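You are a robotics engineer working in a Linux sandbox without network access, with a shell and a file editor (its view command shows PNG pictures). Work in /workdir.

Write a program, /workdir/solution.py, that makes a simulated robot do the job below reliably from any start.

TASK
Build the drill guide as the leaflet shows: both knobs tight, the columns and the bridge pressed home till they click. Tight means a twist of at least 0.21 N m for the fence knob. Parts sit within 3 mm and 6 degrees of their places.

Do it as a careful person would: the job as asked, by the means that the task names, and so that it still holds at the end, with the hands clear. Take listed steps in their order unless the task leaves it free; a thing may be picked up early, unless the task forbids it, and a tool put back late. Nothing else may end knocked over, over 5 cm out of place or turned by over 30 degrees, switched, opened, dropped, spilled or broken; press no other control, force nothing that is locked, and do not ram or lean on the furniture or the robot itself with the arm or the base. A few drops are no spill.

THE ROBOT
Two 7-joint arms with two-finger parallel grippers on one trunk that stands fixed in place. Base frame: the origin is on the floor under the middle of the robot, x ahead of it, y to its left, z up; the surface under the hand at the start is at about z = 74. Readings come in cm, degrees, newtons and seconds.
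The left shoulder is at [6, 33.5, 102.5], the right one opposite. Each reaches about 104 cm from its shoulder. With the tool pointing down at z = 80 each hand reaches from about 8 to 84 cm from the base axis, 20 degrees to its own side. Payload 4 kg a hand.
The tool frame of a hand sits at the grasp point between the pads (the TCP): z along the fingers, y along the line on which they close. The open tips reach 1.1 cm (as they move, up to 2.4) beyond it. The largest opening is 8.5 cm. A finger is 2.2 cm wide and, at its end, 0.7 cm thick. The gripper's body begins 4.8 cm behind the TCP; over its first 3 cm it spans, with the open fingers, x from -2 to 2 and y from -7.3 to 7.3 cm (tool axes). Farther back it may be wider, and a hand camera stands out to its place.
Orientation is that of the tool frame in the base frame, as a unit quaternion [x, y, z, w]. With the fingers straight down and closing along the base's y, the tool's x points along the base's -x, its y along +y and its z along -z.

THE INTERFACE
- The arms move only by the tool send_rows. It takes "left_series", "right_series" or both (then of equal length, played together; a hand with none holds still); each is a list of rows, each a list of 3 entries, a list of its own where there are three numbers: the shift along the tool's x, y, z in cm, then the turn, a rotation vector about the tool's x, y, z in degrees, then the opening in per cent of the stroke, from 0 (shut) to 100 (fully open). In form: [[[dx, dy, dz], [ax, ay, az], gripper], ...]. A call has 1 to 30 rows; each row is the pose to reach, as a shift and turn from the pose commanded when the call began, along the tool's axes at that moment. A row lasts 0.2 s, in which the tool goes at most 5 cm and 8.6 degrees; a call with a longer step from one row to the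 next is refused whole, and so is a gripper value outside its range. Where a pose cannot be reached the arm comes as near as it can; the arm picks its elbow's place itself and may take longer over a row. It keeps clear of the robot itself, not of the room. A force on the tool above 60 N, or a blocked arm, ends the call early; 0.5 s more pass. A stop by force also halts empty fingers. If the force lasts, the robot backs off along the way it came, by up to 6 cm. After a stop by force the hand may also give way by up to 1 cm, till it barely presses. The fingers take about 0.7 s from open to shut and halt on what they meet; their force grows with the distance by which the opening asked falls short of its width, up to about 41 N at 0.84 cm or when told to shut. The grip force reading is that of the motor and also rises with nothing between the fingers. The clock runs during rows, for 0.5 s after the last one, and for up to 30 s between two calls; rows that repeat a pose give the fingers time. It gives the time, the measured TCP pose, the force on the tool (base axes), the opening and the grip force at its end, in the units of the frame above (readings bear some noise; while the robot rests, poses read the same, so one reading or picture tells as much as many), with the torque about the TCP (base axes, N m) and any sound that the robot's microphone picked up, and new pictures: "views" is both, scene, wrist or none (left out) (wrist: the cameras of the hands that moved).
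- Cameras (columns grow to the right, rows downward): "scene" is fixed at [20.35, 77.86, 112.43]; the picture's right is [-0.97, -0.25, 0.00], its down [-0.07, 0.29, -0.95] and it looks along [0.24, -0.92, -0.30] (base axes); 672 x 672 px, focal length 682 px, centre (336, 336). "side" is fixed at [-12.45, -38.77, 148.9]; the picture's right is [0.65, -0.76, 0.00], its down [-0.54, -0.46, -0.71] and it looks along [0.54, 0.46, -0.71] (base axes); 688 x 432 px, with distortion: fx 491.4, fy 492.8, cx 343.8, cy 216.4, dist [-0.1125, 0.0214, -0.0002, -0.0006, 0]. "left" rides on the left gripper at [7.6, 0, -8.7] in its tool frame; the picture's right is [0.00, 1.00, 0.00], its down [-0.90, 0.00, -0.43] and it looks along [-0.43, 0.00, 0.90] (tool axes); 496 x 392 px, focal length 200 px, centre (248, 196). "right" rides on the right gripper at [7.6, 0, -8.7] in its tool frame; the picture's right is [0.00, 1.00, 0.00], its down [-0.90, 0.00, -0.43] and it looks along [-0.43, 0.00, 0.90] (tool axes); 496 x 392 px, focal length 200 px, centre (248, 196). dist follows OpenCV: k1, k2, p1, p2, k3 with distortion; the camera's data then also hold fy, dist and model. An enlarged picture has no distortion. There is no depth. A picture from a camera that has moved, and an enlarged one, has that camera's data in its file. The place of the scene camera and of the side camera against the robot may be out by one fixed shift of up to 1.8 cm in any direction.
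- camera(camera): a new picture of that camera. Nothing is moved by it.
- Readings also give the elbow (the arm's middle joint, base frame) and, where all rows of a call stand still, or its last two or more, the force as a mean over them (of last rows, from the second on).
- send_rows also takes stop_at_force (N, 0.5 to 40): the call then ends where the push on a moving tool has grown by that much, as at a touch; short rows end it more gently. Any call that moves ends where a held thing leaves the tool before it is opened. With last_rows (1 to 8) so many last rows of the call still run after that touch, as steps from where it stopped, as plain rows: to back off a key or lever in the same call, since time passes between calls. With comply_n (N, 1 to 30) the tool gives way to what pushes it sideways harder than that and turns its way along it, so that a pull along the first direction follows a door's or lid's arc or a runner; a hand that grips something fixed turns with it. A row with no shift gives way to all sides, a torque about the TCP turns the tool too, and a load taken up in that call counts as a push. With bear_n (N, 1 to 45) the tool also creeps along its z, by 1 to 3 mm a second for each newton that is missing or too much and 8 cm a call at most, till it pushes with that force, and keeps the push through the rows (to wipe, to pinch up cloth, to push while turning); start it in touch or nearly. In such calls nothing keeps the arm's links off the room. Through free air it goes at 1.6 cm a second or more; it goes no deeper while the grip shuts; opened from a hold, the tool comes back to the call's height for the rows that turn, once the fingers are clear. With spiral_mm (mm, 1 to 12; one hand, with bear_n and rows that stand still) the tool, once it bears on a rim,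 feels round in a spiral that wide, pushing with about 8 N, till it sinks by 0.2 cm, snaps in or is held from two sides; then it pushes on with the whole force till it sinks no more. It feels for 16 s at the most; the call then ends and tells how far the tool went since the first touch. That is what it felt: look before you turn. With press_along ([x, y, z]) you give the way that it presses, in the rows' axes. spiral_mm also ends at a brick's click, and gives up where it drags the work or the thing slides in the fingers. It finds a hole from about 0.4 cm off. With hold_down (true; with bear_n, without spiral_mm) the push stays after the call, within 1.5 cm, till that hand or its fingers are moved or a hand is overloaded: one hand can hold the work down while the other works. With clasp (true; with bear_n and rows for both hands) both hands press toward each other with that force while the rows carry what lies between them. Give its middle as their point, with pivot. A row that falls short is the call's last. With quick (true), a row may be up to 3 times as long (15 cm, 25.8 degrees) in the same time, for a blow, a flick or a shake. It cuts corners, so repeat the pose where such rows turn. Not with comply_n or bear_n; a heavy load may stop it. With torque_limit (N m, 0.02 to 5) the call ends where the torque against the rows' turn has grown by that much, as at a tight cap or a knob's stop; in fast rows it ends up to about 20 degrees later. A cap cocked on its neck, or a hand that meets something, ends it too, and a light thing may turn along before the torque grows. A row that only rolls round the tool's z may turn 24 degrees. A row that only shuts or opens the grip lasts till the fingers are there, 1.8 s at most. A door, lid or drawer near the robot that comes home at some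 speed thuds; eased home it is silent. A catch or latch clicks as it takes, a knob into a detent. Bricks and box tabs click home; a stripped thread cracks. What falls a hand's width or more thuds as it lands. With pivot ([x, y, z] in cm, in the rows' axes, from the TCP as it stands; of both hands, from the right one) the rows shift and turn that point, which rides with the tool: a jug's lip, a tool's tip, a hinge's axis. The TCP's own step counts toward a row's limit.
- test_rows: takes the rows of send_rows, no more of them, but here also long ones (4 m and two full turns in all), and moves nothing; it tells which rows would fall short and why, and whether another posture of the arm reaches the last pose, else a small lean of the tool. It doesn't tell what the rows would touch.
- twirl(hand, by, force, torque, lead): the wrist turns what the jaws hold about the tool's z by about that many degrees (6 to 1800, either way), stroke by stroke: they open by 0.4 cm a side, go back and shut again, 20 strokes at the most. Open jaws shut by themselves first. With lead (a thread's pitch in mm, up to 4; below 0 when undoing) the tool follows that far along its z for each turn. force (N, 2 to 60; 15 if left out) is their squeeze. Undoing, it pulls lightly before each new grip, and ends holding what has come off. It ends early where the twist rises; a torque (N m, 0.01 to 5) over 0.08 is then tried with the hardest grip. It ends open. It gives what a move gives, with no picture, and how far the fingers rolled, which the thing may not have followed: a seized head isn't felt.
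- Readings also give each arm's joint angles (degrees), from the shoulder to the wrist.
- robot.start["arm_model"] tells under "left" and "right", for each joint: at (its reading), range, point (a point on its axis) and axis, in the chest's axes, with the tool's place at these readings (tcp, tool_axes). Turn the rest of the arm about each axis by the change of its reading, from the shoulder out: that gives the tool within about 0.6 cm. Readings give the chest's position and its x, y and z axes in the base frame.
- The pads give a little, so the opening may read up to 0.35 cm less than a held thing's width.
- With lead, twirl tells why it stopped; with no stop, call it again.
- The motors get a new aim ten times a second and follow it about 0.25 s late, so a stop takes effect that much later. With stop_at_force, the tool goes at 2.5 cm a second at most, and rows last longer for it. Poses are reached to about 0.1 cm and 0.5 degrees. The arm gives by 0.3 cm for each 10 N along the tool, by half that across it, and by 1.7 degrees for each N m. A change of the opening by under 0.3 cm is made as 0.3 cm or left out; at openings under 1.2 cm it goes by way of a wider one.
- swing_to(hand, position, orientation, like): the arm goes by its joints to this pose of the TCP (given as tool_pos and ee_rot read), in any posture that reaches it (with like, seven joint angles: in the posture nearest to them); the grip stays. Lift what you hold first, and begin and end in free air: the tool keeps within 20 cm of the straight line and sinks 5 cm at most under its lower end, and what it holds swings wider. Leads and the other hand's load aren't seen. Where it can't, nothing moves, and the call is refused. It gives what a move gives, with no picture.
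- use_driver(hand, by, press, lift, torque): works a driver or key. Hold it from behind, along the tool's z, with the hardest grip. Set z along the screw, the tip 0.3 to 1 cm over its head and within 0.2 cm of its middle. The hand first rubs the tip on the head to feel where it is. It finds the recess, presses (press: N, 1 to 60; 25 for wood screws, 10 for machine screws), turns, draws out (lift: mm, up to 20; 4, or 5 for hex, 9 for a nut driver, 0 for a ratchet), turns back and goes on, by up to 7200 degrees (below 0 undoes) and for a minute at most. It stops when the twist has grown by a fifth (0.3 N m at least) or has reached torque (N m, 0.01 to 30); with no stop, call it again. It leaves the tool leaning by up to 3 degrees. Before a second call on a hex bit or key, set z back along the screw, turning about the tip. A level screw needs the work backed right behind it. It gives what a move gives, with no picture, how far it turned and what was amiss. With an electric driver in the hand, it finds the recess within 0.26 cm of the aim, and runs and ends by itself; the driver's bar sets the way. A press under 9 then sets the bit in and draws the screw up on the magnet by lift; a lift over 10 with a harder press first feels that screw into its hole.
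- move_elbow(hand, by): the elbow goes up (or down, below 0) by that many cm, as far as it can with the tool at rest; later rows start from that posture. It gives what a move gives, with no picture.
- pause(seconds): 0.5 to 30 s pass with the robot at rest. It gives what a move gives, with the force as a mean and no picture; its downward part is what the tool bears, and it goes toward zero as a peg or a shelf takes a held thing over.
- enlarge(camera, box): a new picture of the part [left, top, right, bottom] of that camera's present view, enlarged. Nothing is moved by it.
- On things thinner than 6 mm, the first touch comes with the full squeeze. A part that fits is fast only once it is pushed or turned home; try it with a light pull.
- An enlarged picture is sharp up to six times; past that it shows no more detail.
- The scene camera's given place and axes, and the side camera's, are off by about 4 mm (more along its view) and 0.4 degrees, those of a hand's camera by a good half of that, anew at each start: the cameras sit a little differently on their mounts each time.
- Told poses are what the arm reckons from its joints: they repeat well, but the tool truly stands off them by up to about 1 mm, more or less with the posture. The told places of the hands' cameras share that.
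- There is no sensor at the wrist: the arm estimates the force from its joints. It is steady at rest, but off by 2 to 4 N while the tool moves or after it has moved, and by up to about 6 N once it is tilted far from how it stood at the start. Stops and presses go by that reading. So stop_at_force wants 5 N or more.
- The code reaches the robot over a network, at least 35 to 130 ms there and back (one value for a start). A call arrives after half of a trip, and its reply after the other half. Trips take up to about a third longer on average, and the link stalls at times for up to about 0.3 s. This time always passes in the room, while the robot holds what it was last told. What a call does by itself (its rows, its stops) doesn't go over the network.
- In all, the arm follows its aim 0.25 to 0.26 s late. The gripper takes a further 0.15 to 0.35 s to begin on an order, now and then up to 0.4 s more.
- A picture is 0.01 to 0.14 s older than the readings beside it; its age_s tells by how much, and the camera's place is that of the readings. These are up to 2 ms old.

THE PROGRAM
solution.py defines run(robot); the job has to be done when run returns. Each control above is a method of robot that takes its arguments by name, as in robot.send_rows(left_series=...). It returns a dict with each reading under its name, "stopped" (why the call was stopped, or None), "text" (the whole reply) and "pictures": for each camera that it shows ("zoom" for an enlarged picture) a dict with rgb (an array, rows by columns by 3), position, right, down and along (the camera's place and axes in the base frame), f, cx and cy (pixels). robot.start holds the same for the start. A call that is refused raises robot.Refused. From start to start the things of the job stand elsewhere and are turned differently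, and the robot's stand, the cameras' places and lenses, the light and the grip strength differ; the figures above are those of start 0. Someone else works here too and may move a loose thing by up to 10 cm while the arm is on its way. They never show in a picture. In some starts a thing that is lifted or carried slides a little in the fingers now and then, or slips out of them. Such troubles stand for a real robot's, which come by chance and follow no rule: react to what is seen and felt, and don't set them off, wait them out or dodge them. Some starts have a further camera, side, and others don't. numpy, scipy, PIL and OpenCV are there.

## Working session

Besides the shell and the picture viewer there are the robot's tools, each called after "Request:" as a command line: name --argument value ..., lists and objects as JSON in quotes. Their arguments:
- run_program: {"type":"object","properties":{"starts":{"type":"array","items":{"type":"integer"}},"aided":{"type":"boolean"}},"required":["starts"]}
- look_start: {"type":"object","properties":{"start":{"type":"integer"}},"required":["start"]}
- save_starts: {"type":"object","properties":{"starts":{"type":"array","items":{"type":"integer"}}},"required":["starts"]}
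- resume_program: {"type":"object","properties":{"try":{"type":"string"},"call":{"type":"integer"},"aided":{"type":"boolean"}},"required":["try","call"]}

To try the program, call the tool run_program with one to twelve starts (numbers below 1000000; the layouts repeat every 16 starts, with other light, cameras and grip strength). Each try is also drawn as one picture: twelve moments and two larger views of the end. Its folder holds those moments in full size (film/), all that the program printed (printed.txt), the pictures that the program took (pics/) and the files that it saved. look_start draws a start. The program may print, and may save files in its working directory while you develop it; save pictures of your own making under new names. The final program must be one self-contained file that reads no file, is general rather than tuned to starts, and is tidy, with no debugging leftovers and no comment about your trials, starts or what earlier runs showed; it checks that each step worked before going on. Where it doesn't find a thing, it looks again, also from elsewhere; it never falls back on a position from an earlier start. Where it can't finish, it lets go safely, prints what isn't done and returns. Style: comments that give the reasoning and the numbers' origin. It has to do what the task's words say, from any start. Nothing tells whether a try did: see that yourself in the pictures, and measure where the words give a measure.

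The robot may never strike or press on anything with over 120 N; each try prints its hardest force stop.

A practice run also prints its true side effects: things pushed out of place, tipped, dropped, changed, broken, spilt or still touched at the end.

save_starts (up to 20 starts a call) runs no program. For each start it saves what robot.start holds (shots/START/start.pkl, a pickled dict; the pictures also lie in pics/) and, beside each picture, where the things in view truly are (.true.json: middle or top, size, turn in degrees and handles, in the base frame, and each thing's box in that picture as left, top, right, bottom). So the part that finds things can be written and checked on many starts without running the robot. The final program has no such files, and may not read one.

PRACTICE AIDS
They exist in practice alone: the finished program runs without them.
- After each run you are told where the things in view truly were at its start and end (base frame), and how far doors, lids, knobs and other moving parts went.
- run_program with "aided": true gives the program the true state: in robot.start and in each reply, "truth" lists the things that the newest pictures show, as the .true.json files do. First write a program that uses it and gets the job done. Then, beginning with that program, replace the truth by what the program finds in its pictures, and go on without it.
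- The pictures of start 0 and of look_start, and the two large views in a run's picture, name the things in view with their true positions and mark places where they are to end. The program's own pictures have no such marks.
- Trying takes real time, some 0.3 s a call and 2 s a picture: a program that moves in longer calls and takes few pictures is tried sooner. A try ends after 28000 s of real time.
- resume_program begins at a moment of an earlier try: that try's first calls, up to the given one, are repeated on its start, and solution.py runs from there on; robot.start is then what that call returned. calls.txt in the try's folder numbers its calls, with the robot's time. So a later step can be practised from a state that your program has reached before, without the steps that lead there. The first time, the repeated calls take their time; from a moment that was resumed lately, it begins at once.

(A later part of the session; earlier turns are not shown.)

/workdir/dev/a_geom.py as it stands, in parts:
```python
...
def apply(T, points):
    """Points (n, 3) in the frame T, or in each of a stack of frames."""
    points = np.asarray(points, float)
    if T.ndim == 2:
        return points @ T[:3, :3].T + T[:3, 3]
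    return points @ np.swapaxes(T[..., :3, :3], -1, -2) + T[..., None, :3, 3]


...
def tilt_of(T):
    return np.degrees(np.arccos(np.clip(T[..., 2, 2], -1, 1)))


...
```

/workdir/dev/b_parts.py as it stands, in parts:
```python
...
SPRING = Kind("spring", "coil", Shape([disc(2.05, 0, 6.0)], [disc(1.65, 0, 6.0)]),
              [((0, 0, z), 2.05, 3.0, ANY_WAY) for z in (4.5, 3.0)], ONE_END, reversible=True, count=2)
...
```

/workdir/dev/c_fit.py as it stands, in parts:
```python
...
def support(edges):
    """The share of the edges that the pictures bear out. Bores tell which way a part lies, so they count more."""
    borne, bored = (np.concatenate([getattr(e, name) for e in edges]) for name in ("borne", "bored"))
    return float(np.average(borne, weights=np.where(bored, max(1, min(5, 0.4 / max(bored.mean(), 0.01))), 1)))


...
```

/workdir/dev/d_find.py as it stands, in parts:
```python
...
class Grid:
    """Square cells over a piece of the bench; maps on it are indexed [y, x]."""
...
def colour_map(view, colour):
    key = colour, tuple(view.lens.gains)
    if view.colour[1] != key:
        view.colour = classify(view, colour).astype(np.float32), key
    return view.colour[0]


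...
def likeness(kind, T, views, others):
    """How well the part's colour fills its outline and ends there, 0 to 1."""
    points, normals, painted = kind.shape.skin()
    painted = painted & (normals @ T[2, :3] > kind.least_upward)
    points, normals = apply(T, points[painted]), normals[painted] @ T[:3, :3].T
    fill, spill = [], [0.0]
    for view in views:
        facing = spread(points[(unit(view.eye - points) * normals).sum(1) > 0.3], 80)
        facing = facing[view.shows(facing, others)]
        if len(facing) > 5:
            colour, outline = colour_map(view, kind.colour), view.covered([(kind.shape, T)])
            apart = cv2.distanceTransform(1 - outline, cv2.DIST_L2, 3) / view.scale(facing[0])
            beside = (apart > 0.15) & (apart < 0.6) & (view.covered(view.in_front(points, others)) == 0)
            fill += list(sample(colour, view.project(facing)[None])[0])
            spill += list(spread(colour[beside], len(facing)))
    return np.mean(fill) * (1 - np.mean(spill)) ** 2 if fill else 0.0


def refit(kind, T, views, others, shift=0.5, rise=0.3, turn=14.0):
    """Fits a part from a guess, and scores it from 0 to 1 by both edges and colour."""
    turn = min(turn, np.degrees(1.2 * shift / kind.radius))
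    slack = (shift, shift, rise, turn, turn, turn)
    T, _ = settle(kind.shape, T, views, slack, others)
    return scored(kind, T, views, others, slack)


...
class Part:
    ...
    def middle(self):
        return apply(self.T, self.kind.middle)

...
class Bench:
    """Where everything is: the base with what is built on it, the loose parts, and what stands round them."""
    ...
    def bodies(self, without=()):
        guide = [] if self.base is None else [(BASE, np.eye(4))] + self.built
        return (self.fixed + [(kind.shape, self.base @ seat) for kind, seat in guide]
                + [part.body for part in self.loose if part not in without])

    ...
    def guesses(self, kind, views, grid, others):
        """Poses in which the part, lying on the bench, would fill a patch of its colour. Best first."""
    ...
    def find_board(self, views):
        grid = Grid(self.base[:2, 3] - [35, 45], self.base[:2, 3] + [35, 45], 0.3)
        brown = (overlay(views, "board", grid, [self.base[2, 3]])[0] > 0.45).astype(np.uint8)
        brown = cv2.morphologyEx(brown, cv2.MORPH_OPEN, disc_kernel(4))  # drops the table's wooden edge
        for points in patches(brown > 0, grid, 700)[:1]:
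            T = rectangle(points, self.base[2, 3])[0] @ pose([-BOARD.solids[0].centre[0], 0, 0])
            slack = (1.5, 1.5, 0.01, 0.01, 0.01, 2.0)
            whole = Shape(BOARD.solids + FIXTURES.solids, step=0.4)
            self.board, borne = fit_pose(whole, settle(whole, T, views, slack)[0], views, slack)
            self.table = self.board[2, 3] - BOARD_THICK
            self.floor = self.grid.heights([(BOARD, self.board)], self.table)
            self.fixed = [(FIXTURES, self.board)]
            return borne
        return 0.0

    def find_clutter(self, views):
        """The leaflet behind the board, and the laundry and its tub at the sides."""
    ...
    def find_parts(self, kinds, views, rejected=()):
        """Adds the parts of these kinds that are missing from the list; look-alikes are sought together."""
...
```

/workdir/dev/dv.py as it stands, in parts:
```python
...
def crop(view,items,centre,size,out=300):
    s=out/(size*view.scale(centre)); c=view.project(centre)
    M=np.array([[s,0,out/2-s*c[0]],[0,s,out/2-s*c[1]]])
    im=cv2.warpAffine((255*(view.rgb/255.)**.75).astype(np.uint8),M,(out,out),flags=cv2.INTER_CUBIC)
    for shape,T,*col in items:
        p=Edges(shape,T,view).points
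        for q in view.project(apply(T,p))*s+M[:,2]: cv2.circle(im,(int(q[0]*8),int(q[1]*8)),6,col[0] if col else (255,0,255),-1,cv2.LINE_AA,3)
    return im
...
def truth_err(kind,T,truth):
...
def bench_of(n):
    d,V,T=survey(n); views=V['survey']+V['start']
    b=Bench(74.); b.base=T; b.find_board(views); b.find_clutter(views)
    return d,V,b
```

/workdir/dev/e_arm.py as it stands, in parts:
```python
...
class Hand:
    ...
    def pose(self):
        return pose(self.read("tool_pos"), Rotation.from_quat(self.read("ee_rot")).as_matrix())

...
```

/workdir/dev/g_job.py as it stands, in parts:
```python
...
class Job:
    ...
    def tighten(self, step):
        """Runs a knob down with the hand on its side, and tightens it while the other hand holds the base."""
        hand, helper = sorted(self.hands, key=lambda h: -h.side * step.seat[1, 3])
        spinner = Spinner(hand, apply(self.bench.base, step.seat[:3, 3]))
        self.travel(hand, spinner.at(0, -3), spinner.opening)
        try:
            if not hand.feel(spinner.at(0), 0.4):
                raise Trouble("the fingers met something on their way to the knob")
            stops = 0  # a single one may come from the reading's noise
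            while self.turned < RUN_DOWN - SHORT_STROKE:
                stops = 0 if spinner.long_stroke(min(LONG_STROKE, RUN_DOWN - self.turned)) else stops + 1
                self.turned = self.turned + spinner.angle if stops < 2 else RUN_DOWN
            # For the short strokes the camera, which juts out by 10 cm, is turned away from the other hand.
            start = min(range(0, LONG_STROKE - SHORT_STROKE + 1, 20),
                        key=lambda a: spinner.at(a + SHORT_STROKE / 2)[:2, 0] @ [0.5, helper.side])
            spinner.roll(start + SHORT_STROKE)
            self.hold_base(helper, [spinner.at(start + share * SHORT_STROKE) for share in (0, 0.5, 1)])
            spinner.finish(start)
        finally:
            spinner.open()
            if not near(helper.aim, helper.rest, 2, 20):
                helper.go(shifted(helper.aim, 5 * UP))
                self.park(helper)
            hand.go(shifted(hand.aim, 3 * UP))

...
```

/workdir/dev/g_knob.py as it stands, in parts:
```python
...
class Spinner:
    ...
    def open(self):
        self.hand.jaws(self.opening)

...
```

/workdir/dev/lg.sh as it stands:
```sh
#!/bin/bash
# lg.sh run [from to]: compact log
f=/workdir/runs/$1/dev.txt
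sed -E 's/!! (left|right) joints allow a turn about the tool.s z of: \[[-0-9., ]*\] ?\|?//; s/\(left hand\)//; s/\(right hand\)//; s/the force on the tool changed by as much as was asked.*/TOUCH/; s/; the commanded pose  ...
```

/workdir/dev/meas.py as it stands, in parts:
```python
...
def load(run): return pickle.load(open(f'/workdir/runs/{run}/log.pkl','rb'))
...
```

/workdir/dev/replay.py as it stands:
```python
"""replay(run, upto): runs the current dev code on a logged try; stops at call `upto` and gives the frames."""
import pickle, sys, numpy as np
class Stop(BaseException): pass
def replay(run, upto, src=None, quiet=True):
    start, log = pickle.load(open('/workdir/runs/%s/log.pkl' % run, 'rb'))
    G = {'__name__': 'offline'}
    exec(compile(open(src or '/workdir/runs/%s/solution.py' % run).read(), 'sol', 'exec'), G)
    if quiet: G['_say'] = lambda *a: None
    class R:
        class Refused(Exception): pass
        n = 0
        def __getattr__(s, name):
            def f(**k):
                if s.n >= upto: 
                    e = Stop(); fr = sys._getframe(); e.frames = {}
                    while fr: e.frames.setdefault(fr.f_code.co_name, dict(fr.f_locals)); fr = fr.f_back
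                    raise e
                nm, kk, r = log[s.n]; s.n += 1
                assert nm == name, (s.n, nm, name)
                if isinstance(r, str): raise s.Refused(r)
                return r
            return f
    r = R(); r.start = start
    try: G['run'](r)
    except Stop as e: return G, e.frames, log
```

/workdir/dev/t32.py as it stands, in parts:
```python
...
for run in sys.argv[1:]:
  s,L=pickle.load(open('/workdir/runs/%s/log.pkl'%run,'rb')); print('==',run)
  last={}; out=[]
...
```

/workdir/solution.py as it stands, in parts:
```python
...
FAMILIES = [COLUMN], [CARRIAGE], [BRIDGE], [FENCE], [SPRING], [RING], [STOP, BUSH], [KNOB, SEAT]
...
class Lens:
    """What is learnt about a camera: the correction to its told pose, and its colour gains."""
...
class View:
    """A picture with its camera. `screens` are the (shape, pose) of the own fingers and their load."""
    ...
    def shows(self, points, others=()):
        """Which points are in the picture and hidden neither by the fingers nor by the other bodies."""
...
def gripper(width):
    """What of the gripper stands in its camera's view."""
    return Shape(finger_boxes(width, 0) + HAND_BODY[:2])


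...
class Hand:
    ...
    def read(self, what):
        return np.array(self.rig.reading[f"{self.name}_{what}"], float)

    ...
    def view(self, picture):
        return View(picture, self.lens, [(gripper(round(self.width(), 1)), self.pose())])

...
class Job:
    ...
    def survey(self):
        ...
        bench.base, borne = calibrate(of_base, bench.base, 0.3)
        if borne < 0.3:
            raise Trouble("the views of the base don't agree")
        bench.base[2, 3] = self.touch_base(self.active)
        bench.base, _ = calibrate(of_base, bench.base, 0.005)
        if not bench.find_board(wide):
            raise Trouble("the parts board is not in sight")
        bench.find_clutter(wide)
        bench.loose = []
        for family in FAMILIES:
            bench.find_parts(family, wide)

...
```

```bash
cd /workdir/dev; sed -i 's/stops = 0  # a single one may come from the reading.s noise/stops = 0  # in a row; now and then one comes from the noise in the reading/; s/if stops < 2 else RUN_DOWN/if stops < 3 else RUN_DOWN/' g_job.py; ./lg.sh 026_start50 | awk '/>> do spring seat/{p=1} />> do spring *$/{p=0} p' | grep -v " \. [lr] " | cut -c1-200; grep -A16 "survey" ../runs/026_start50/dev.txt | cut -c1-150
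```

```text
 432 680.5 >> do spring seat
 436 688.1 inspect spring seat [ 5.42 26.65 0.56] tilt 0 yaw 2 score 0.68 ERR [0.03 0.04 0.07] tilt 0/0 from [ 5.29 26.65 0.57] 0.57 
 436 688.1 plan_for left True cost 2.6 gap 0.80 drop 7.2 lean 0 0 held [0. 0. 1.97] goal [ 1.72 -5.58 3.81] 0 
 438 692.7 scored take 1 0.58 shift [-0. -0.03 -0. ] turn 0.1 ERR [0.03 0.01 0.07] tilt 0/0
 438 692.7 fit take 3 shift [ 0. -0.01 0.01] turn [-0. -0.11 0.01] support 0.65 ERR [0.04 0.03 0.08] tilt 0/0
 445 703.9 fit measure_hold 2 shift [-0.05 0.03 -0. ] turn [ 0. 0.51 -0. ] support 0.70 ERR [ 0.04 -0.02 0.12] tilt 1/0
 445 703.9 fit measure_hold 2 shift [-0.04 0.03 -0.01] turn [ 0.02 1.31 -0. ] support 0.70 ERR [ 0.03 -0.02 0.13] tilt 2/0
 445 703.9 fit measure_guide 2 shift [0.02 0.04 0. ] turn [0. 0. 0.04] support 0.53 base [ 0.34 -0.01 0.01] -1.0
 445 703.9 play_of [ 0.02 -0.02 0. ] 
 452 715.5 fit measure_guide 1 shift [-0.07 -0.01 0. ] turn [ 0. -0. -0.15] support 0.58 base [ 0.27 -0.02 0.01] -1.2
 452 715.5 scored sits 1 0.57 shift [ 0. -0.06 -0.08] turn 2.6 ERR [-0.04 -0.02 -0.05] tilt 3/0
 452 715.5 sits spring seat True 
 452 715.5 >> do spring seat
 456 726.2 inspect spring seat [-12.86 39.61 0.29] tilt 68 yaw -1 score 0.27 ERR [-27.15 32. 0.4 ] tilt 68/30 from [-17.2 41.32 -0.43] 0.56 
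 466 744.1 inspect spring seat [-0.54 31.52 0.37] tilt 64 yaw 93 score 0.16 ERR [-14.84 23.91 0.48] tilt 64/30 from [-4.27 31.87 0.36] 0.38 
 476 764.3 inspect spring seat [-19.31 22.57 1.14] tilt 78 yaw 108 score 0.16 ERR [-21. 28.16 -3.14] tilt 78/0 from [-23.68 23.77 0.38] 0.65 
 486 778.6 inspect spring seat [-23.2 9.48 0.5 ] tilt 50 yaw -167 score 0.35 ERR [-24.89 15.07 -3.79] tilt 50/0 from [-20.22 13.61 1.23] 0.26 
 486 778.6 plan_for left True cost 2.3 gap 0.80 drop 0.8 lean 17 45 held [-0. 0. 1.75] goal [1.88 5.45 3.82] 0 
 488 782.6 scored take 1 0.02 shift [-0.01 -0. 0. ] turn 0.1 ERR [-24.9 15.07 -3.79] tilt 51/0
 488 782.6 TROUBLE take the spring seat is no longer where it was seen
 488 782.6 >> recover
 492 790.0 inspect spring seat [-20.54 5.45 1.41] tilt 85 yaw 59 score 0.34 ERR [-22.23 11.04 -2.88] tilt 85/0 from [-23.2 9.48 0.5 ] 0.35 
 492 790.0 plan_for left True cost 4.3 gap 0.80 drop 0.8 lean 26 60 held [0. 0. 1.97] goal [1.88 5.45 3.82] 0 
 494 794.9 scored take 1 0.04 shift [ 0.05 0.04 -0.03] turn 0.0 ERR [-22.19 11.08 -2.91] tilt 85/0
 494 794.9 TROUBLE take the spring seat is no longer where it was seen
 494 794.9 >> recover
 498 801.5 inspect spring seat [-23.54 9.78 0.35] tilt 124 yaw -175 score 0.58 ERR [-25.23 15.37 -3.94] tilt 124/0 from [-20.54 5.45 1.41] 0.34 
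 498 801.5 plan_for right True cost 2.4 gap 0.80 drop 0.8 lean 11 45 held [ 0. -0. 1.75] goal [1.88 5.45 4.82] 180 
 502 813.5 scored take 1 0.02 shift [ 0. -0.01 -0. ] turn 0.1 ERR [-25.22 15.36 -3.94] tilt 124/0
 502 813.5 TROUBLE take the spring seat is no longer where it was seen
 502 813.5 >> recover
 506 820.3 inspect spring seat [-20.42 14.04 1.23] tilt 85 yaw 42 score 0.30 ERR [-22.11 19.63 -3.06] tilt 85/0 from [-23.54 9.78 0.35] 0.58 
 506 820.3 plan_for right True cost 4.3 gap 0.80 drop 0.8 lean 25 60 held [-0. 0. 1.97] goal [1.88 5.45 3.82] 0 
 510 830.0 scored take 1 0.04 shift [-0.03 -0. -0. ] turn 0.4 ERR [-22.14 19.62 -3.06] tilt 85/0
 510 830.0 TROUBLE take the spring seat is no longer where it was seen
 510 830.0 >> recover
 515 844.3 inspect spring seat [-20.61 10.58 -0.06] tilt 55 yaw -160 score 0.14 ERR [-22.3 16.17 -4.34] tilt 55/0 from [-20.42 14.04 1.23] 0.30 
 525 864.4 inspect spring seat [-19.96 -6.15 1.42] tilt 61 yaw 175 score 0.21 ERR [-21.65 -0.57 -2.87] tilt 61/0 from [-23.78 -3.83 0.32] 0.35 
 536 890.3 inspect spring seat [-1.9 -1.19 0.89] tilt 47 yaw -8 score 0.36 ERR [-3.59 4.4 -3.4 ] tilt 47/0 from [-4.93 -3.07 1.67] 0.19 
 536 890.3 TROUBLE plan_for the spring seat lies where the fingers can't get at it
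 536 890.3 >> recover
 540 909.2 inspect spring seat [-3.77 -3.22 1.53] tilt 63 yaw -155 score 0.50 ERR [-5.46 2.36 -2.76] tilt 63/0 from [-1.9 -1.19 0.89] 0.36 
 540 909.2 TROUBLE plan_for the spring seat lies where the fingers can't get at it
 540 909.2 >> recover
 544 927.6 inspect spring seat [-4.09 -3.95 1.41] tilt 66 yaw 128 score 0.53 ERR [-5.78 1.64 -2.88] tilt 66/0 from [-3.77 -3.22 1.53] 0.50 
 544 927.6 TROUBLE plan_for the spring seat lies where the fingers can't get at it
 544 927.6 >> recover
 548 944.6 inspect spring seat [-4.55 -4.09 1.37] tilt 39 yaw -5 score 0.26 ERR [-6.24 1.5 -2.92] tilt 39/0 from [-4.09 -3.95 1.41] 0.53 
 558 965.2 inspect spring seat [-20.45 7.05 0.22] tilt 85 yaw 19 score 0.18 ERR [-22.14 12.63 -4.07] tilt 85/0 from [-23.54 9.49 0.03] 0.59 
 568 986.9 inspect spring seat [-0.36 17.67 1.59] tilt 94 yaw -42 score 0.28 ERR [-14.65 10.06 1.7 ] tilt 94/30 from [-0.55 17.9 0.69] 0.48 
 579 1012.7 inspect spring seat [-20.07 10.16 1.08] tilt 60 yaw 179 score 0.22 ERR [-21.76 15.75 -3.21] tilt 60/0 from [-23.45 12.15 0. ] 0.94 
 589 1033.2 inspect spring seat [-24.04 -9.35 0.16] tilt 109 yaw -175 score 0.16 ERR [-25.73 -3.76 -4.13] tilt 109/0 from [-24.06 -4.82 -0.1 ] 0.31 
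 601 1063.8 inspect spring seat [-20.82 -23.42 -0.24] tilt 58 yaw 171 score 0.20 ERR [-22.51 -17.83 -4.53] tilt 58/0 from [-24.03 -20.43 -0.1 ] 0.32 
 605 1076.5 TROUBLE travel the left hand stopped on its way (out of reach)
 605 1076.5 >> recover
 605 1076.5 >> overview
 617 1087.4 >> overview
 634 1114.8 inspect spring seat [14.25 7.57 0.02] tilt 28 yaw -12 score 0.43 ERR [-0.04 -0.05 0.13] tilt 28/30 from [14.3 7.65 -0.03] 0.48 
 634 1114.8 plan_for right True cost 2.7 gap 0.80 drop 7.3 lean 6 22 held [0.45 0. 1.75] goal [1.88 5.45 3.82] 0 
 636 1119.6 scored take 1 0.35 shift [0.01 0.01 0.01] turn 0.0 ERR [-0.02 -0.04 0.14] tilt 28/30
 636 1119.6 fit take 3 shift [0. 0. 0.] turn [ 0.04 -0.03 -0.07] support 0.65 ERR [-0.03 -0.04 0.13] tilt 28/30
 643 1128.3 fit measure_hold 2 shift [-0.1 -0.03 -0. ] turn [-0.12 1.51 0.12] support 0.68 ERR [ 0.07 -0.09 0.12] tilt 2/2
 643 1128.3 fit measure_hold 2 shift [-0.07 -0.03 -0.04] turn [-0.2 2.26 0.19] support 0.69 ERR [ 0.04 -0.06 0.15] tilt 2/2
 643 1128.3 fit measure_guide 2 shift [ 0.07 -0.21 0. ] turn [ 0. 0. -0.18] support 0.59 base [ 0.34 -0.23 0.02] -1.4
 643 1128.3 play_of [ 0. -0.01 0. ] 
 650 1139.1 fit measure_guide 1 shift [-0.01 0.05 0. ] turn [ 0. -0. 0.43] support 0.60 base [ 0.33 -0.18 0.02] -0.9
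 650 1139.1 scored sits 1 0.65 shift [-0.04 -0.01 0.13] turn 1.4 ERR [-0.01 -0.03 0.16] tilt 1/0
 650 1139.1 sits spring seat True 
  41   65.1 survey [42.51 -3.01 75.21] yaw -0.05 board [42.5  -3.   75.21] 
        mount [ 0.1   0.08 -0.11] [ 0.06 -0.05 -0.11] [1.02 0.98 1.  ] 
        mount [-0.01 -0.32 -0.21] [ 0.03  0.01 -0.05] [1.16 1.13 1.12] 
        column [ 9.05 18.55  8.33] tilt 0 yaw 10 score 0.47 
        column [ 9.04 25.09  8.34] tilt 0 yaw -4 score 0.44 
        carriage [  7.27 -19.8    7.2 ] tilt 1 yaw 0 score 0.68 
        bridge [ -3.38 -20.09   0.82] tilt 1 yaw -0 score 0.66 
        fence [-14.91  -0.06   1.79] tilt 1 yaw -0 score 0.71 
        spring [-3.   25.08  2.94] tilt 0 yaw -0 score 0.52 
        spring [ 21.41 -29.7   -0.01] tilt 88 yaw 152 score 0.21 
        stop ring [-18.78  24.19   0.58] tilt 0 yaw 3 score 0.71 
        depth stop [-19.5   -2.8    5.32] tilt 0 yaw 7 score 0.76 
        bush [-10.54   9.64   1.24] tilt 1 yaw -5 score 0.63 
        knob [-10.76 -19.98   1.29] tilt 0 yaw -10 score 0.72 
        knob [-11.58 -10.42   1.23] tilt 0 yaw -13 score 0.68 
        spring seat [ 5.29 26.65  0.57] tilt 0 yaw 3 score 0.57 
        spring seat [-17.2   41.32  -0.43] tilt 50 yaw 93 score 0.56 (64s)
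```

```bash
cd /workdir/dev; cat dv.py | head -70; cat > t34.py <<'E'
import sys, pickle, numpy as np, cv2
run=sys.argv[1]; calls=[int(a) for a in sys.argv[2].split(',')]; cols=int(sys.argv[3]) if len(sys.argv)>3 else 4
s,L=pickle.load(open('/workdir/runs/%s/log.pkl'%run,'rb'))
ims=[]
for c in calls:
    for p in L[c-1][2].get('pictures',{}).values():
        im=cv2.resize(np.ascontiguousarray(p['rgb']),(400,int(400*p['rgb'].shape[0]/p['rgb'].shape[1]))); im=np.pad(im,((0,370-im.shape[0]),(0,0),(0,0)))
        cv2.putText(im,str(c),(3,14),0,0.5,(255,255,0),1); ims.append(im)
while len(ims)%cols: ims.append(0*ims[0])
cv2.imwrite('/tmp/v.png',np.vstack([np.hstack(ims[i:i+cols]) for i in range(0,len(ims),cols)])[...,::-1])
E
python - <<'E'
import pickle
s,L=pickle.load(open('/workdir/runs/026_start50/log.pkl','rb'))
print([(i+1,list(r['pictures'].values())[0]['rgb'].shape[:2]) for i,(n,k,r) in enumerate(L[:42]) if n in('enlarge','camera')])
E
```

```text
import pickle,sys,json,glob,time,os
for _f in ('a_geom','b_parts','c_fit','d_find','e_arm','f_plan','g_knob','g_job'):
    if os.path.exists(f'/workdir/dev/{_f}.py'): exec(compile(open(f'/workdir/dev/{_f}.py').read(),f'/workdir/dev/{_f}.py','exec'))
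from meas import load,save,plane
np.set_printoptions(precision=2,suppress=True,linewidth=170)
def draw(view,items,scale=1,gamma=.75):
    im=cv2.resize((255*(view.rgb/255.)**gamma).astype(np.uint8),None,fx=scale,fy=scale,interpolation=cv2.INTER_CUBIC)
    for shape,T,*col in items:
        p=Edges(shape,T,view).points
        for q in (view.project(apply(T,p))+.5)*scale-.5: cv2.circle(im,(int(q[0]*8),int(q[1]*8)),6,col[0] if col else (255,0,255),-1,cv2.LINE_AA,3)
    return im
def crop(view,items,centre,size,out=300):
    s=out/(size*view.scale(centre)); c=view.project(centre)
    M=np.array([[s,0,out/2-s*c[0]],[0,s,out/2-s*c[1]]])
    im=cv2.warpAffine((255*(view.rgb/255.)**.75).astype(np.uint8),M,(out,out),flags=cv2.INTER_CUBIC)
    for shape,T,*col in items:
        p=Edges(shape,T,view).points
        for q in view.project(apply(T,p))*s+M[:,2]: cv2.circle(im,(int(q[0]*8),int(q[1]*8)),6,col[0] if col else (255,0,255),-1,cv2.LINE_AA,3)
    return im
def pic_of(v): return dict(position=v.eye,right=v.frame[:3,0],down=v.frame[:3,1],along=v.frame[:3,2],f=v.f,cx=v.middle[0]+.5,cy=v.middle[1]+.5,rgb=v.rgb)
SURV={int(f.split('start')[1].split('/')[0]):f for f in glob.glob('/workdir/runs/01[345]_start*/log.pkl')}
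NAMES={'drill bush':BUSH,'edge fence':FENCE,'spring seat':SEAT,'return spring':SPRING,'guide carriage':CARRIAGE,'depth stop':STOP,'stop ring':RING,'fence knob':KNOB,'guide column':COLUMN,'top bridge':BRIDGE}
def survey(n,cal=True):
    d=pickle.load(open(SURV[n],'rb')); lens={h:Lens() for h in('left','right')}
    V={}
    for l in d['log']: V.setdefault(l['tag'],[]).append(View(l['pic'],lens[l['hand']]))
    B=min((np.array(t['centre']) for t in d['truth'] if t['name']=='guide column'),key=lambda c:c[1])-[9,18.5,0]; B[2]=75.2
    T=pose(B); f=f'/workdir/dev/cache/cal{n}.pkl'
    if cal:
        if not os.path.exists(f):
            T,s=calibrate(V['base']+V['close'],pose(B+[.3,-.3,0],rot_z(1.)),.003); pickle.dump((T,s,{h:lens[h].mount for h in lens}),open(f,'wb'))
        T,s,M=pickle.load(open(f,'rb'))
        for h in M: lens[h].mount=M[h]
        d['support']=s
    g=np.array([(x,y,0) for x in np.arange(-19,13,1.) for y in np.arange(-28,29,1.)])+B
    for l in lens.values():
        l.gains=(BOARD_RGB/np.median(np.vstack([sample(v.rgb,v.project(g)[v.inside(v.project(g))][None])[0] for v in V['survey'] if v.lens is l]),0)).astype(np.float32)
    d['B']=B; d['lens']=lens
    return d,V,T
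def truth_err(kind,T,truth):
    best=None
    for t in truth:
        if NAMES.get(t['name']) is kind:
            pts=kind.shape.skin()[0]; c=apply(T,(pts.min(0)+pts.max(0))/2)
            e=c-np.array(t['centre'])
            if best is None or norm(e)<norm(best[0]): best=(e,t)
    if best is None: return False,'no truth'
    e,t=best; a,b=tilt_of(T),t['tilt']
    if kind.reversible: a,b=min(a,180-a),min(b,180-b)
    ok=norm(e)<.6 and abs(a-b)<15 and (kind.round or abs(wrap(yaw_of(T)-t['yaw']-90))<10 or b>40)
    return ok,('OK ' if ok else '-- ')+'%s tilt %3.0f/%3d'%(e,a,b)+('' if kind.round else ' yaw %4.0f/%4.0f'%(yaw_of(T),wrap(t['yaw']+90)))
def bench_of(n):
    d,V,T=survey(n); views=V['survey']+V['start']
    b=Bench(74.); b.base=T; b.find_board(views); b.find_clutter(views)
    return d,V,b
[(1, (392, 496)), (2, (392, 496)), (5, (392, 496)), (6, (392, 496)), (7, (392, 496)), (9, (392, 496)), (10, (392, 496)), (11, (392, 496)), (13, (392, 496)), (14, (392, 496)), (15, (392, 496)), (17, (392, 496)), (19, (392, 496)), (24, (392, 496)), (25, (392, 496)), (26, (392, 496)), (28, (392, 496)), (29, (392, 496)), (30, (392, 496)), (32, (392, 496)), (33, (392, 496)), (34, (392, 496)), (37, (392, 496)), (39, (392, 496))]
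```

```bash
cd /workdir/dev; python t34.py 026_start50 5,6,9,10,13,14,454,456,496,498,546,548
```

```text
(no output)
```

View /tmp/v.png

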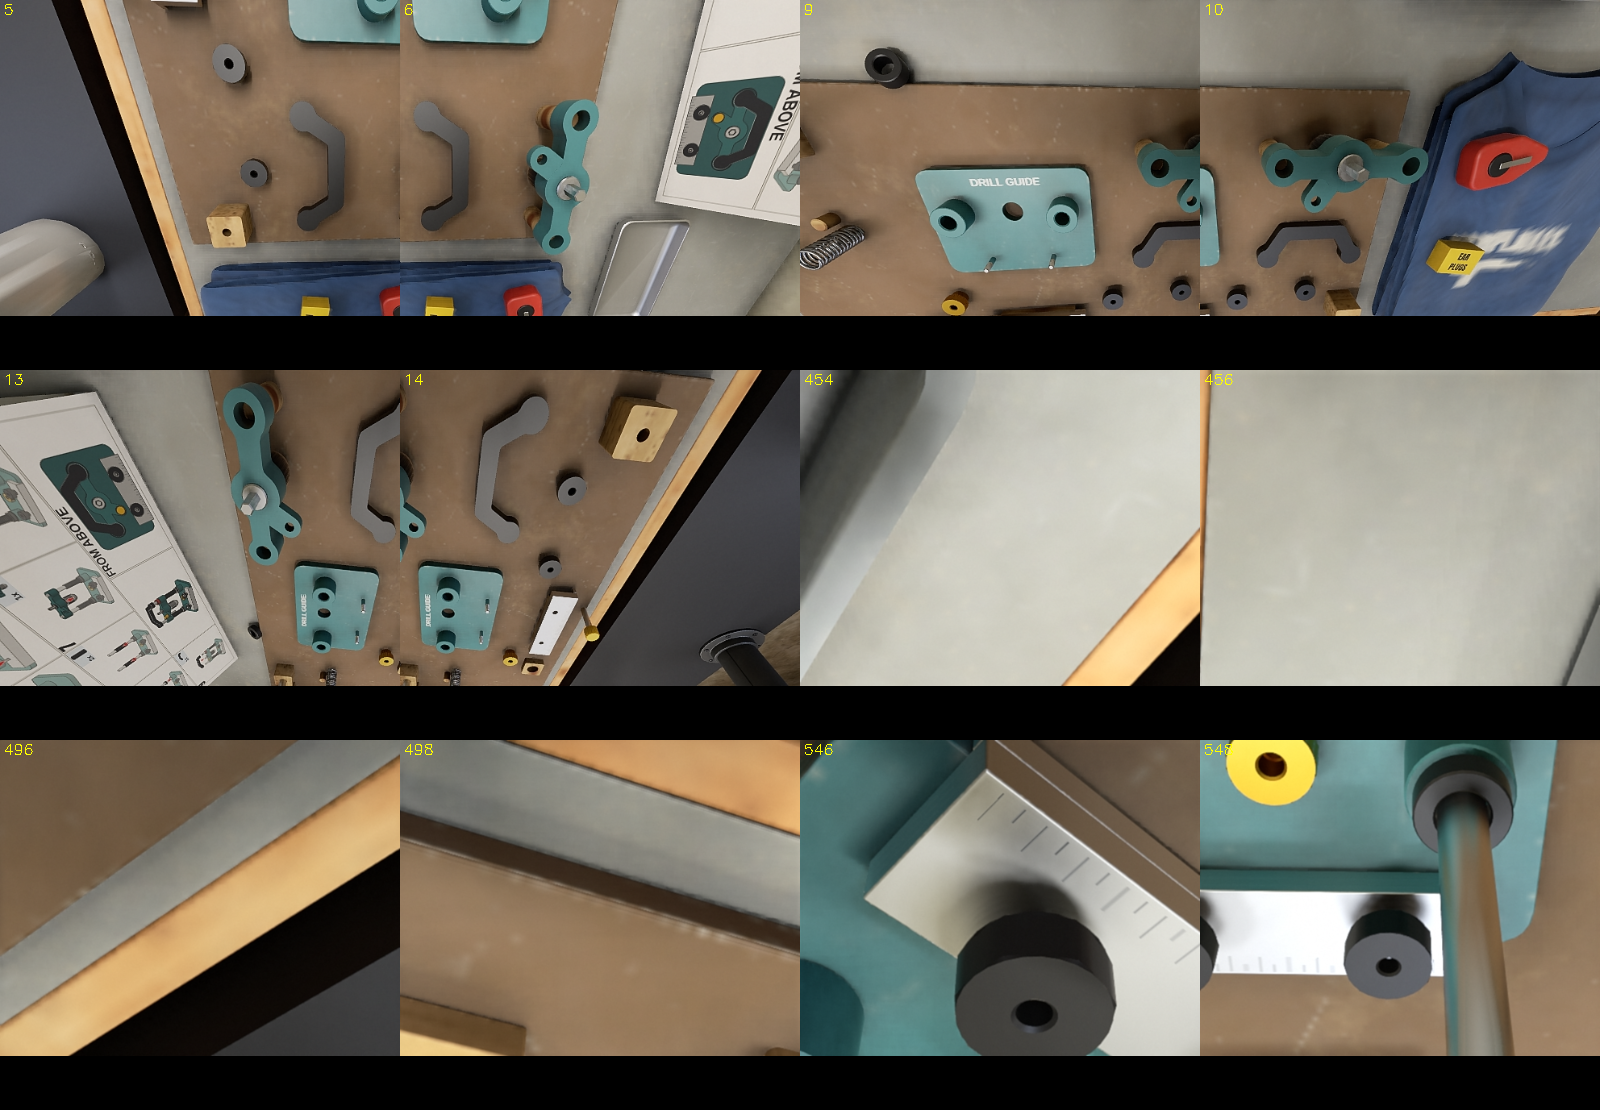

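```bash
cd /workdir/dev; export OMP_NUM_THREADS=1; cat > mkset.py <<'E'
"""mkset.py RUN...: caches each run's survey views and bench for offline work."""
import sys, os
from replay import *
for run in sys.argv[1:]:
    f='/workdir/dev/cache/S_%s.pkl'%run
    if os.path.exists(f): continue
    start, log = pickle.load(open('/workdir/runs/%s/log.pkl' % run, 'rb'))
    src=open('/workdir/runs/%s/solution.py'%run).read().replace("        bench.loose = []\n        for family","        raise Keep(self, wide)\n        for family")
    open('/tmp/s.py','w').write('class Keep(BaseException): pass\n'+src)
    try: replay(run,999,'/tmp/s.py')
    except BaseException as e:
        job,wide=e.args; b=job.bench
        truth={}
        for r in [start]+[l[2] for l in log[:42] if not isinstance(l[2],str)]:
            for t in r.get('truth') or []:
                if 'centre' in t: truth[t['name'],tuple(np.round(t['centre']))]=t
        V=[dict(pic=dict(position=v.told[:3,3],right=v.told[:3,0],down=v.told[:3,1],along=v.told[:3,2],f=v.f,cx=v.middle[0]+.5,cy=v.middle[1]+.5,rgb=v.rgb),hand=[h.lens for h in job.hands].index(v.lens),tool=v.screens[0][1]) for v in wide]
        pickle.dump(dict(V=V,lens=[(h.lens.mount,h.lens.gains) for h in job.hands],base=b.base,truth=list(truth.values())),open(f,'wb')); print(run,'ok')
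E
cat >> dv.py <<'E'
def set_of(run):
    if isinstance(run,int):
        d,V,b=bench_of(run); return d['truth'],V['survey']+V['start'],b
    d=pickle.load(open('/workdir/dev/cache/S_%s.pkl'%run,'rb')); L=[Lens(),Lens()]
    for l,(m,g) in zip(L,d['lens']): l.mount,l.gains=m,g
    views=[View(v['pic'],L[v['hand']],[(gripper(8.5),v['tool'])]) for v in d['V']]
    b=Bench(74.); b.base=d['base']; b.find_board(views); b.find_clutter(views)
    return d['truth'],views,b
E
cat > t35.py <<'E'
from dv import *
for run in sys.argv[1:]:
    truth,views,b=set_of(int(run) if run.isdigit() else run); t0=time.process_time()
    for fam in FAMILIES: b.find_parts(fam,views)
    bad=[(p.kind.name,'%.2f'%p.score,p.middle-b.base[:3,3],truth_err(p.kind,p.T,truth)[1]) for p in b.loose if not truth_err(p.kind,p.T,truth)[0]]
    print(run,'%.0fs'%(time.process_time()-t0),'n',len(b.loose),'least',*['%s %.2f'%(p.kind.name,p.score) for p in sorted(b.loose,key=lambda p:p.score)[:3]],flush=True)
    for x in bad: print('    ',*x,flush=True)
E
(python mkset.py 021_start35 021_start36 021_start39 021_start41 026_start48 026_start49 026_start50 026_start51 026_start53 026_start56)
python - <<'E'
def sub(f,a,b):
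    s=open(f).read(); assert s.count(a)==1,(f,a,s.count(a)); open(f,'w').write(s.replace(a,b))
sub('/workdir/dev/d_find.py','''    """How well the part's colour fills its outline and ends there, 0 to 1."""''','''    """How well the part's colour fills its outline and ends there, 0 to 1.

    A scrap of a part fits almost anywhere, so it counts less unless a good share of it is in sight.
    """''')
sub('/workdir/dev/d_find.py','''    fill, spill = [], [0.0]
''','''    fill, spill, seen = [], [0.0], 0.0
''')
sub('/workdir/dev/d_find.py','''        facing = facing[view.shows(facing, others)]
        if len(facing) > 5:
''','''        shown = view.shows(facing, others)
        if shown.sum() > 5:
            facing, seen = facing[shown], seen + shown.mean()
''')
sub('/workdir/dev/d_find.py','''    return np.mean(fill) * (1 - np.mean(spill)) ** 2 if fill else 0.0''','''    return np.mean(fill) * ((1 - np.mean(spill)) * min(seen / min(0.55 * len(views), 2.0), 1)) ** 2 if fill else 0.0''')
E
(python t35.py 021_start35 021_start36 021_start39 021_start41 026_start48 > /tmp/a.txt &  python t35.py 026_start49 026_start50 026_start51 026_start53 026_start56 > /tmp/b.txt; wait); cat /tmp/a.txt /tmp/b.txt
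```

```text
021_start35 ok
021_start36 ok
021_start39 ok
021_start41 ok
026_start48 ok
026_start49 ok
026_start50 ok
026_start51 ok
026_start53 ok
026_start56 ok
021_start35 53s n 14 least column 0.44 carriage 0.44 spring seat 0.46
021_start36 56s n 14 least spring seat 0.42 fence 0.43 spring 0.44
021_start39 54s n 14 least bush 0.40 spring 0.42 spring seat 0.47
021_start41 54s n 14 least spring seat 0.32 knob 0.34 spring 0.46
026_start48 50s n 14 least column 0.43 spring seat 0.46 depth stop 0.49
026_start49 58s n 14 least spring seat 0.48 column 0.52 spring seat 0.52
026_start50 55s n 14 least spring 0.21 column 0.44 spring seat 0.46
     spring 0.21 [ 21.41 -29.7   -0.01] -- [ 22.21 -47.12  -2.99] tilt  88/  0
026_start51 44s n 14 least carriage 0.30 spring seat 0.43 column 0.46
     carriage 0.30 [ 25.23 -13.63   1.84] -- [1.93 0.83 1.02] tilt 105/ 75 yaw  171/-168
026_start53 50s n 14 least bush 0.39 spring 0.41 column 0.47
026_start56 50s n 14 least spring seat 0.35 spring 0.46 column 0.47
```

```bash
cd /workdir/dev; export OMP_NUM_THREADS=1; cat > t36.py <<'E'
from dv import *
truth,views,b=set_of('026_start50')
for fam in FAMILIES[:4]: b.find_parts(fam,views)
grid = Grid(b.board[:2, 3] - [24, 38], b.board[:2, 3] + [33, 42], 0.3)
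for T in b.guesses(SPRING,views,grid,b.bodies()): print(apply(T,SPRING.middle)-b.base[:3,3],'%.0f'%tilt_of(T),end=' | ')
T=pose([41.7,14.4,75.2]); p=refit(SPRING,T,views,b.bodies()); print('\n',p.score,p.middle,likeness(SPRING,p.T,views,b.bodies()))
ims=[]
for v in views:
    if v.shows(p.middle[None])[0]:
        a=crop(v,[],p.middle,16,260); rgb=v.rgb; v.rgb=np.dstack([colour_map(v,'coil')*255]*3).astype(np.uint8); ims.append(np.vstack([a,crop(v,[],p.middle,16,260)])); v.rgb=rgb
cv2.imwrite('/tmp/v.png',np.hstack(ims)[...,::-1])
E
python t36.py
```

```text
[ 20.99 -29.59  -0.19] 90 | [ 20.39 -30.19  -0.19] 90 | [ 20.39 -30.79  -0.19] 90 | [ 20.39 -30.79  -0.19] 90 | [ 20.99 -27.19   1.8 ] 0 | [ 23.39 -27.19  -0.19] 90 | [ 22.19 -27.79  -0.19] 90 | [-3.01 25.01  3.  ] 0 | [-3.01 25.61  1.02] 90 | [-3.01 25.01  1.02] 90 | [-13.81   2.81   1.02] 90 | [-14.41   3.41   1.02] 90 | [13.79  8.21  3.  ] 0 | [14.39  7.01 -0.19] 90 | [14.39  6.41 -0.19] 90 | [ 23.39 -12.19  -0.19] 90 | [ 23.39 -12.19  -0.19] 90 | 
 0.4618748357924752 [41.71 14.47 78.16] 0.620238628572897
```

View /tmp/v.png

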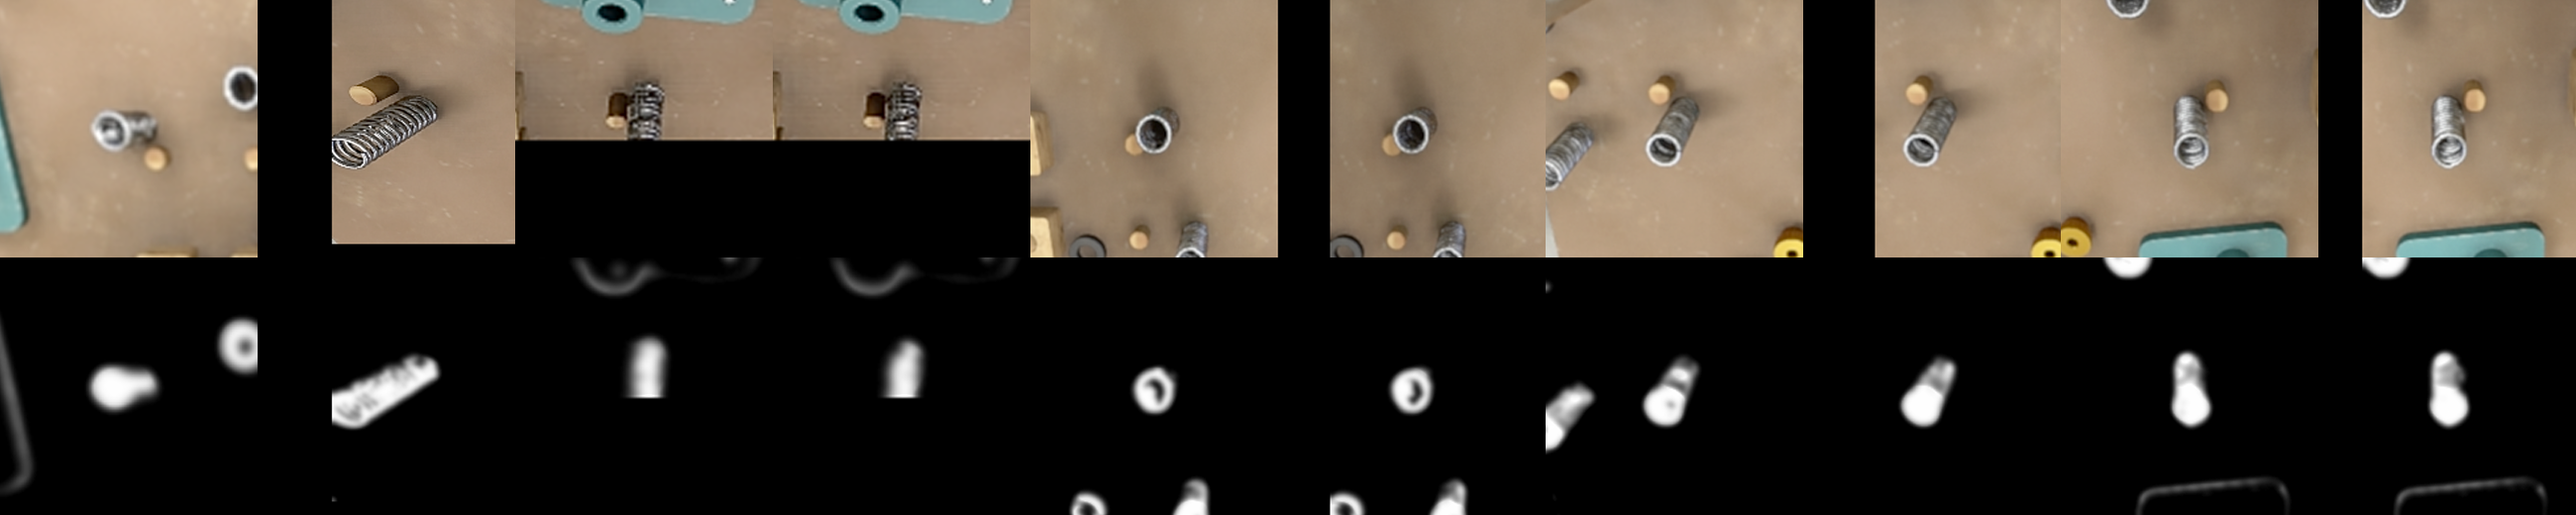

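```bash
cd /workdir/dev; export OMP_NUM_THREADS=1; ./lg.sh 026_start51 | awk '/>> do carriage/{p=1} p' | grep -v " \. [lr] " | cut -c1-200 | head -24; python - <<'E'
import pickle
s,L=pickle.load(open('/workdir/runs/026_start51/log.pkl','rb'))
print([i+1 for i,(n,k,r) in enumerate(L) if n=='enlarge'][-24:])
print([t for t in L[-3][2]['truth'] if 'carr' in t['name']])
E
python t34.py 026_start51 5,6,9,10,13,14,512,514 4
```

```text
 511 846.3 >> do carriage
 516 861.0 inspect carriage [ 26.14 -13.96 1.68] tilt 75 yaw 154 score 0.55 ERR [-0.08 0.03 -0.01] tilt 75/75 from [ 25.53 -13.87 2.2 ] 0.29 (5s)
 516 861.0 TROUBLE plan_for the carriage lies where the fingers can't get at it
 516 861.0 >> recover
 520 879.6 inspect carriage [ 26.15 -13.96 1.66] tilt 75 yaw 154 score 0.56 ERR [-0.07 0.04 -0.03] tilt 75/75 from [ 26.14 -13.96 1.68] 0.55 (4s)
 520 879.6 TROUBLE plan_for the carriage lies where the fingers can't get at it
 520 879.6 >> recover
 524 896.9 inspect carriage [ 26.1 -13.96 1.71] tilt 75 yaw 154 score 0.53 ERR [-0.12 0.03 0.02] tilt 75/75 from [ 26.15 -13.96 1.66] 0.56 (4s)
 524 896.9 TROUBLE plan_for the carriage lies where the fingers can't get at it
 524 896.9 >> recover
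 528 912.1 inspect carriage [ 26.14 -13.95 1.67] tilt 75 yaw 154 score 0.58 ERR [-0.08 0.05 -0.02] tilt 75/75 from [ 26.1 -13.96 1.71] 0.53 (4s)
 528 912.1 TROUBLE plan_for the carriage lies where the fingers can't get at it
 528 912.1 >> recover
 532 929.0 inspect carriage [ 26.11 -13.97 1.7 ] tilt 75 yaw 154 score 0.56 ERR [-0.11 0.03 0.02] tilt 75/75 from [ 26.14 -13.95 1.67] 0.58 (4s)
 532 929.0 TROUBLE plan_for the carriage lies where the fingers can't get at it
 532 929.0 >> recover
 536 944.8 inspect carriage [ 26.12 -13.95 1.66] tilt 75 yaw 154 score 0.54 ERR [-0.09 0.05 -0.03] tilt 75/75 from [ 26.11 -13.97 1.7 ] 0.56 (4s)
 536 944.8 TROUBLE plan_for the carriage lies where the fingers can't get at it
 536 944.8 >> recover
 542 964.3 inspect carriage [ 26.12 -13.97 1.73] tilt 75 yaw 153 score 0.52 ERR [-0.1 0.03 0.05] tilt 75/75 from [ 26.12 -13.95 1.66] 0.54 (3s)
 542 964.3 TROUBLE plan_for the carriage lies where the fingers can't get at it
 542 964.3 >> recover
 546 979.0 inspect carriage [ 26.13 -13.98 1.69] tilt 75 yaw 154 score 0.53 ERR [-0.09 0.02 -0. ] tilt 75/75 from [ 26.12 -13.97 1.73] 0.52 (4s)
 546 979.0 TROUBLE plan_for the carriage lies where the fingers can't get at it
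[497, 503, 504, 511, 514, 516, 518, 520, 522, 524, 526, 528, 530, 532, 534, 536, 538, 542, 544, 546, 548, 550, 552, 554]
[{'name': 'guide carriage', 'centre': [72.4, -17.2, 75.9], 'size': [14.0, 5.9, 10.8], 'yaw': 102.0, 'tilt': 75, 'foot_top_z': [70.2, 81.6]}]
```

```bash
cd /workdir/dev; export OMP_NUM_THREADS=1; python t34.py 026_start51 6,9,13,514,516,518,542,544 4; cat > t37.py <<'E'
from replay import *
import sys
G,F,log=replay('026_start51',517)
job=F['locate']['self']; b=job.bench
pickle.dump(dict(base=b.base,board=b.board,floor=b.floor,clutter=b.clutter,fixed=[(('TUB' if s is G['TUB'] else 'FIXTURES'),T) for s,T in b.fixed],loose=[(p.kind.name,p.T,p.score) for p in b.loose],built=[(k.name,T) for k,T in b.built],start={k:v for k,v in job.rig.reading.items() if k!='pictures'}),open('cache/B51.pkl','wb'))
E
python t37.py; ls -la cache/B51.pkl
```

```text
spring seat: the fingers met something on their way to the spring seat
carriage: the carriage lies where the fingers can't get at it
-rw-r--r-- 1 agent agent 4152788 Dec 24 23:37 cache/B51.pkl
```

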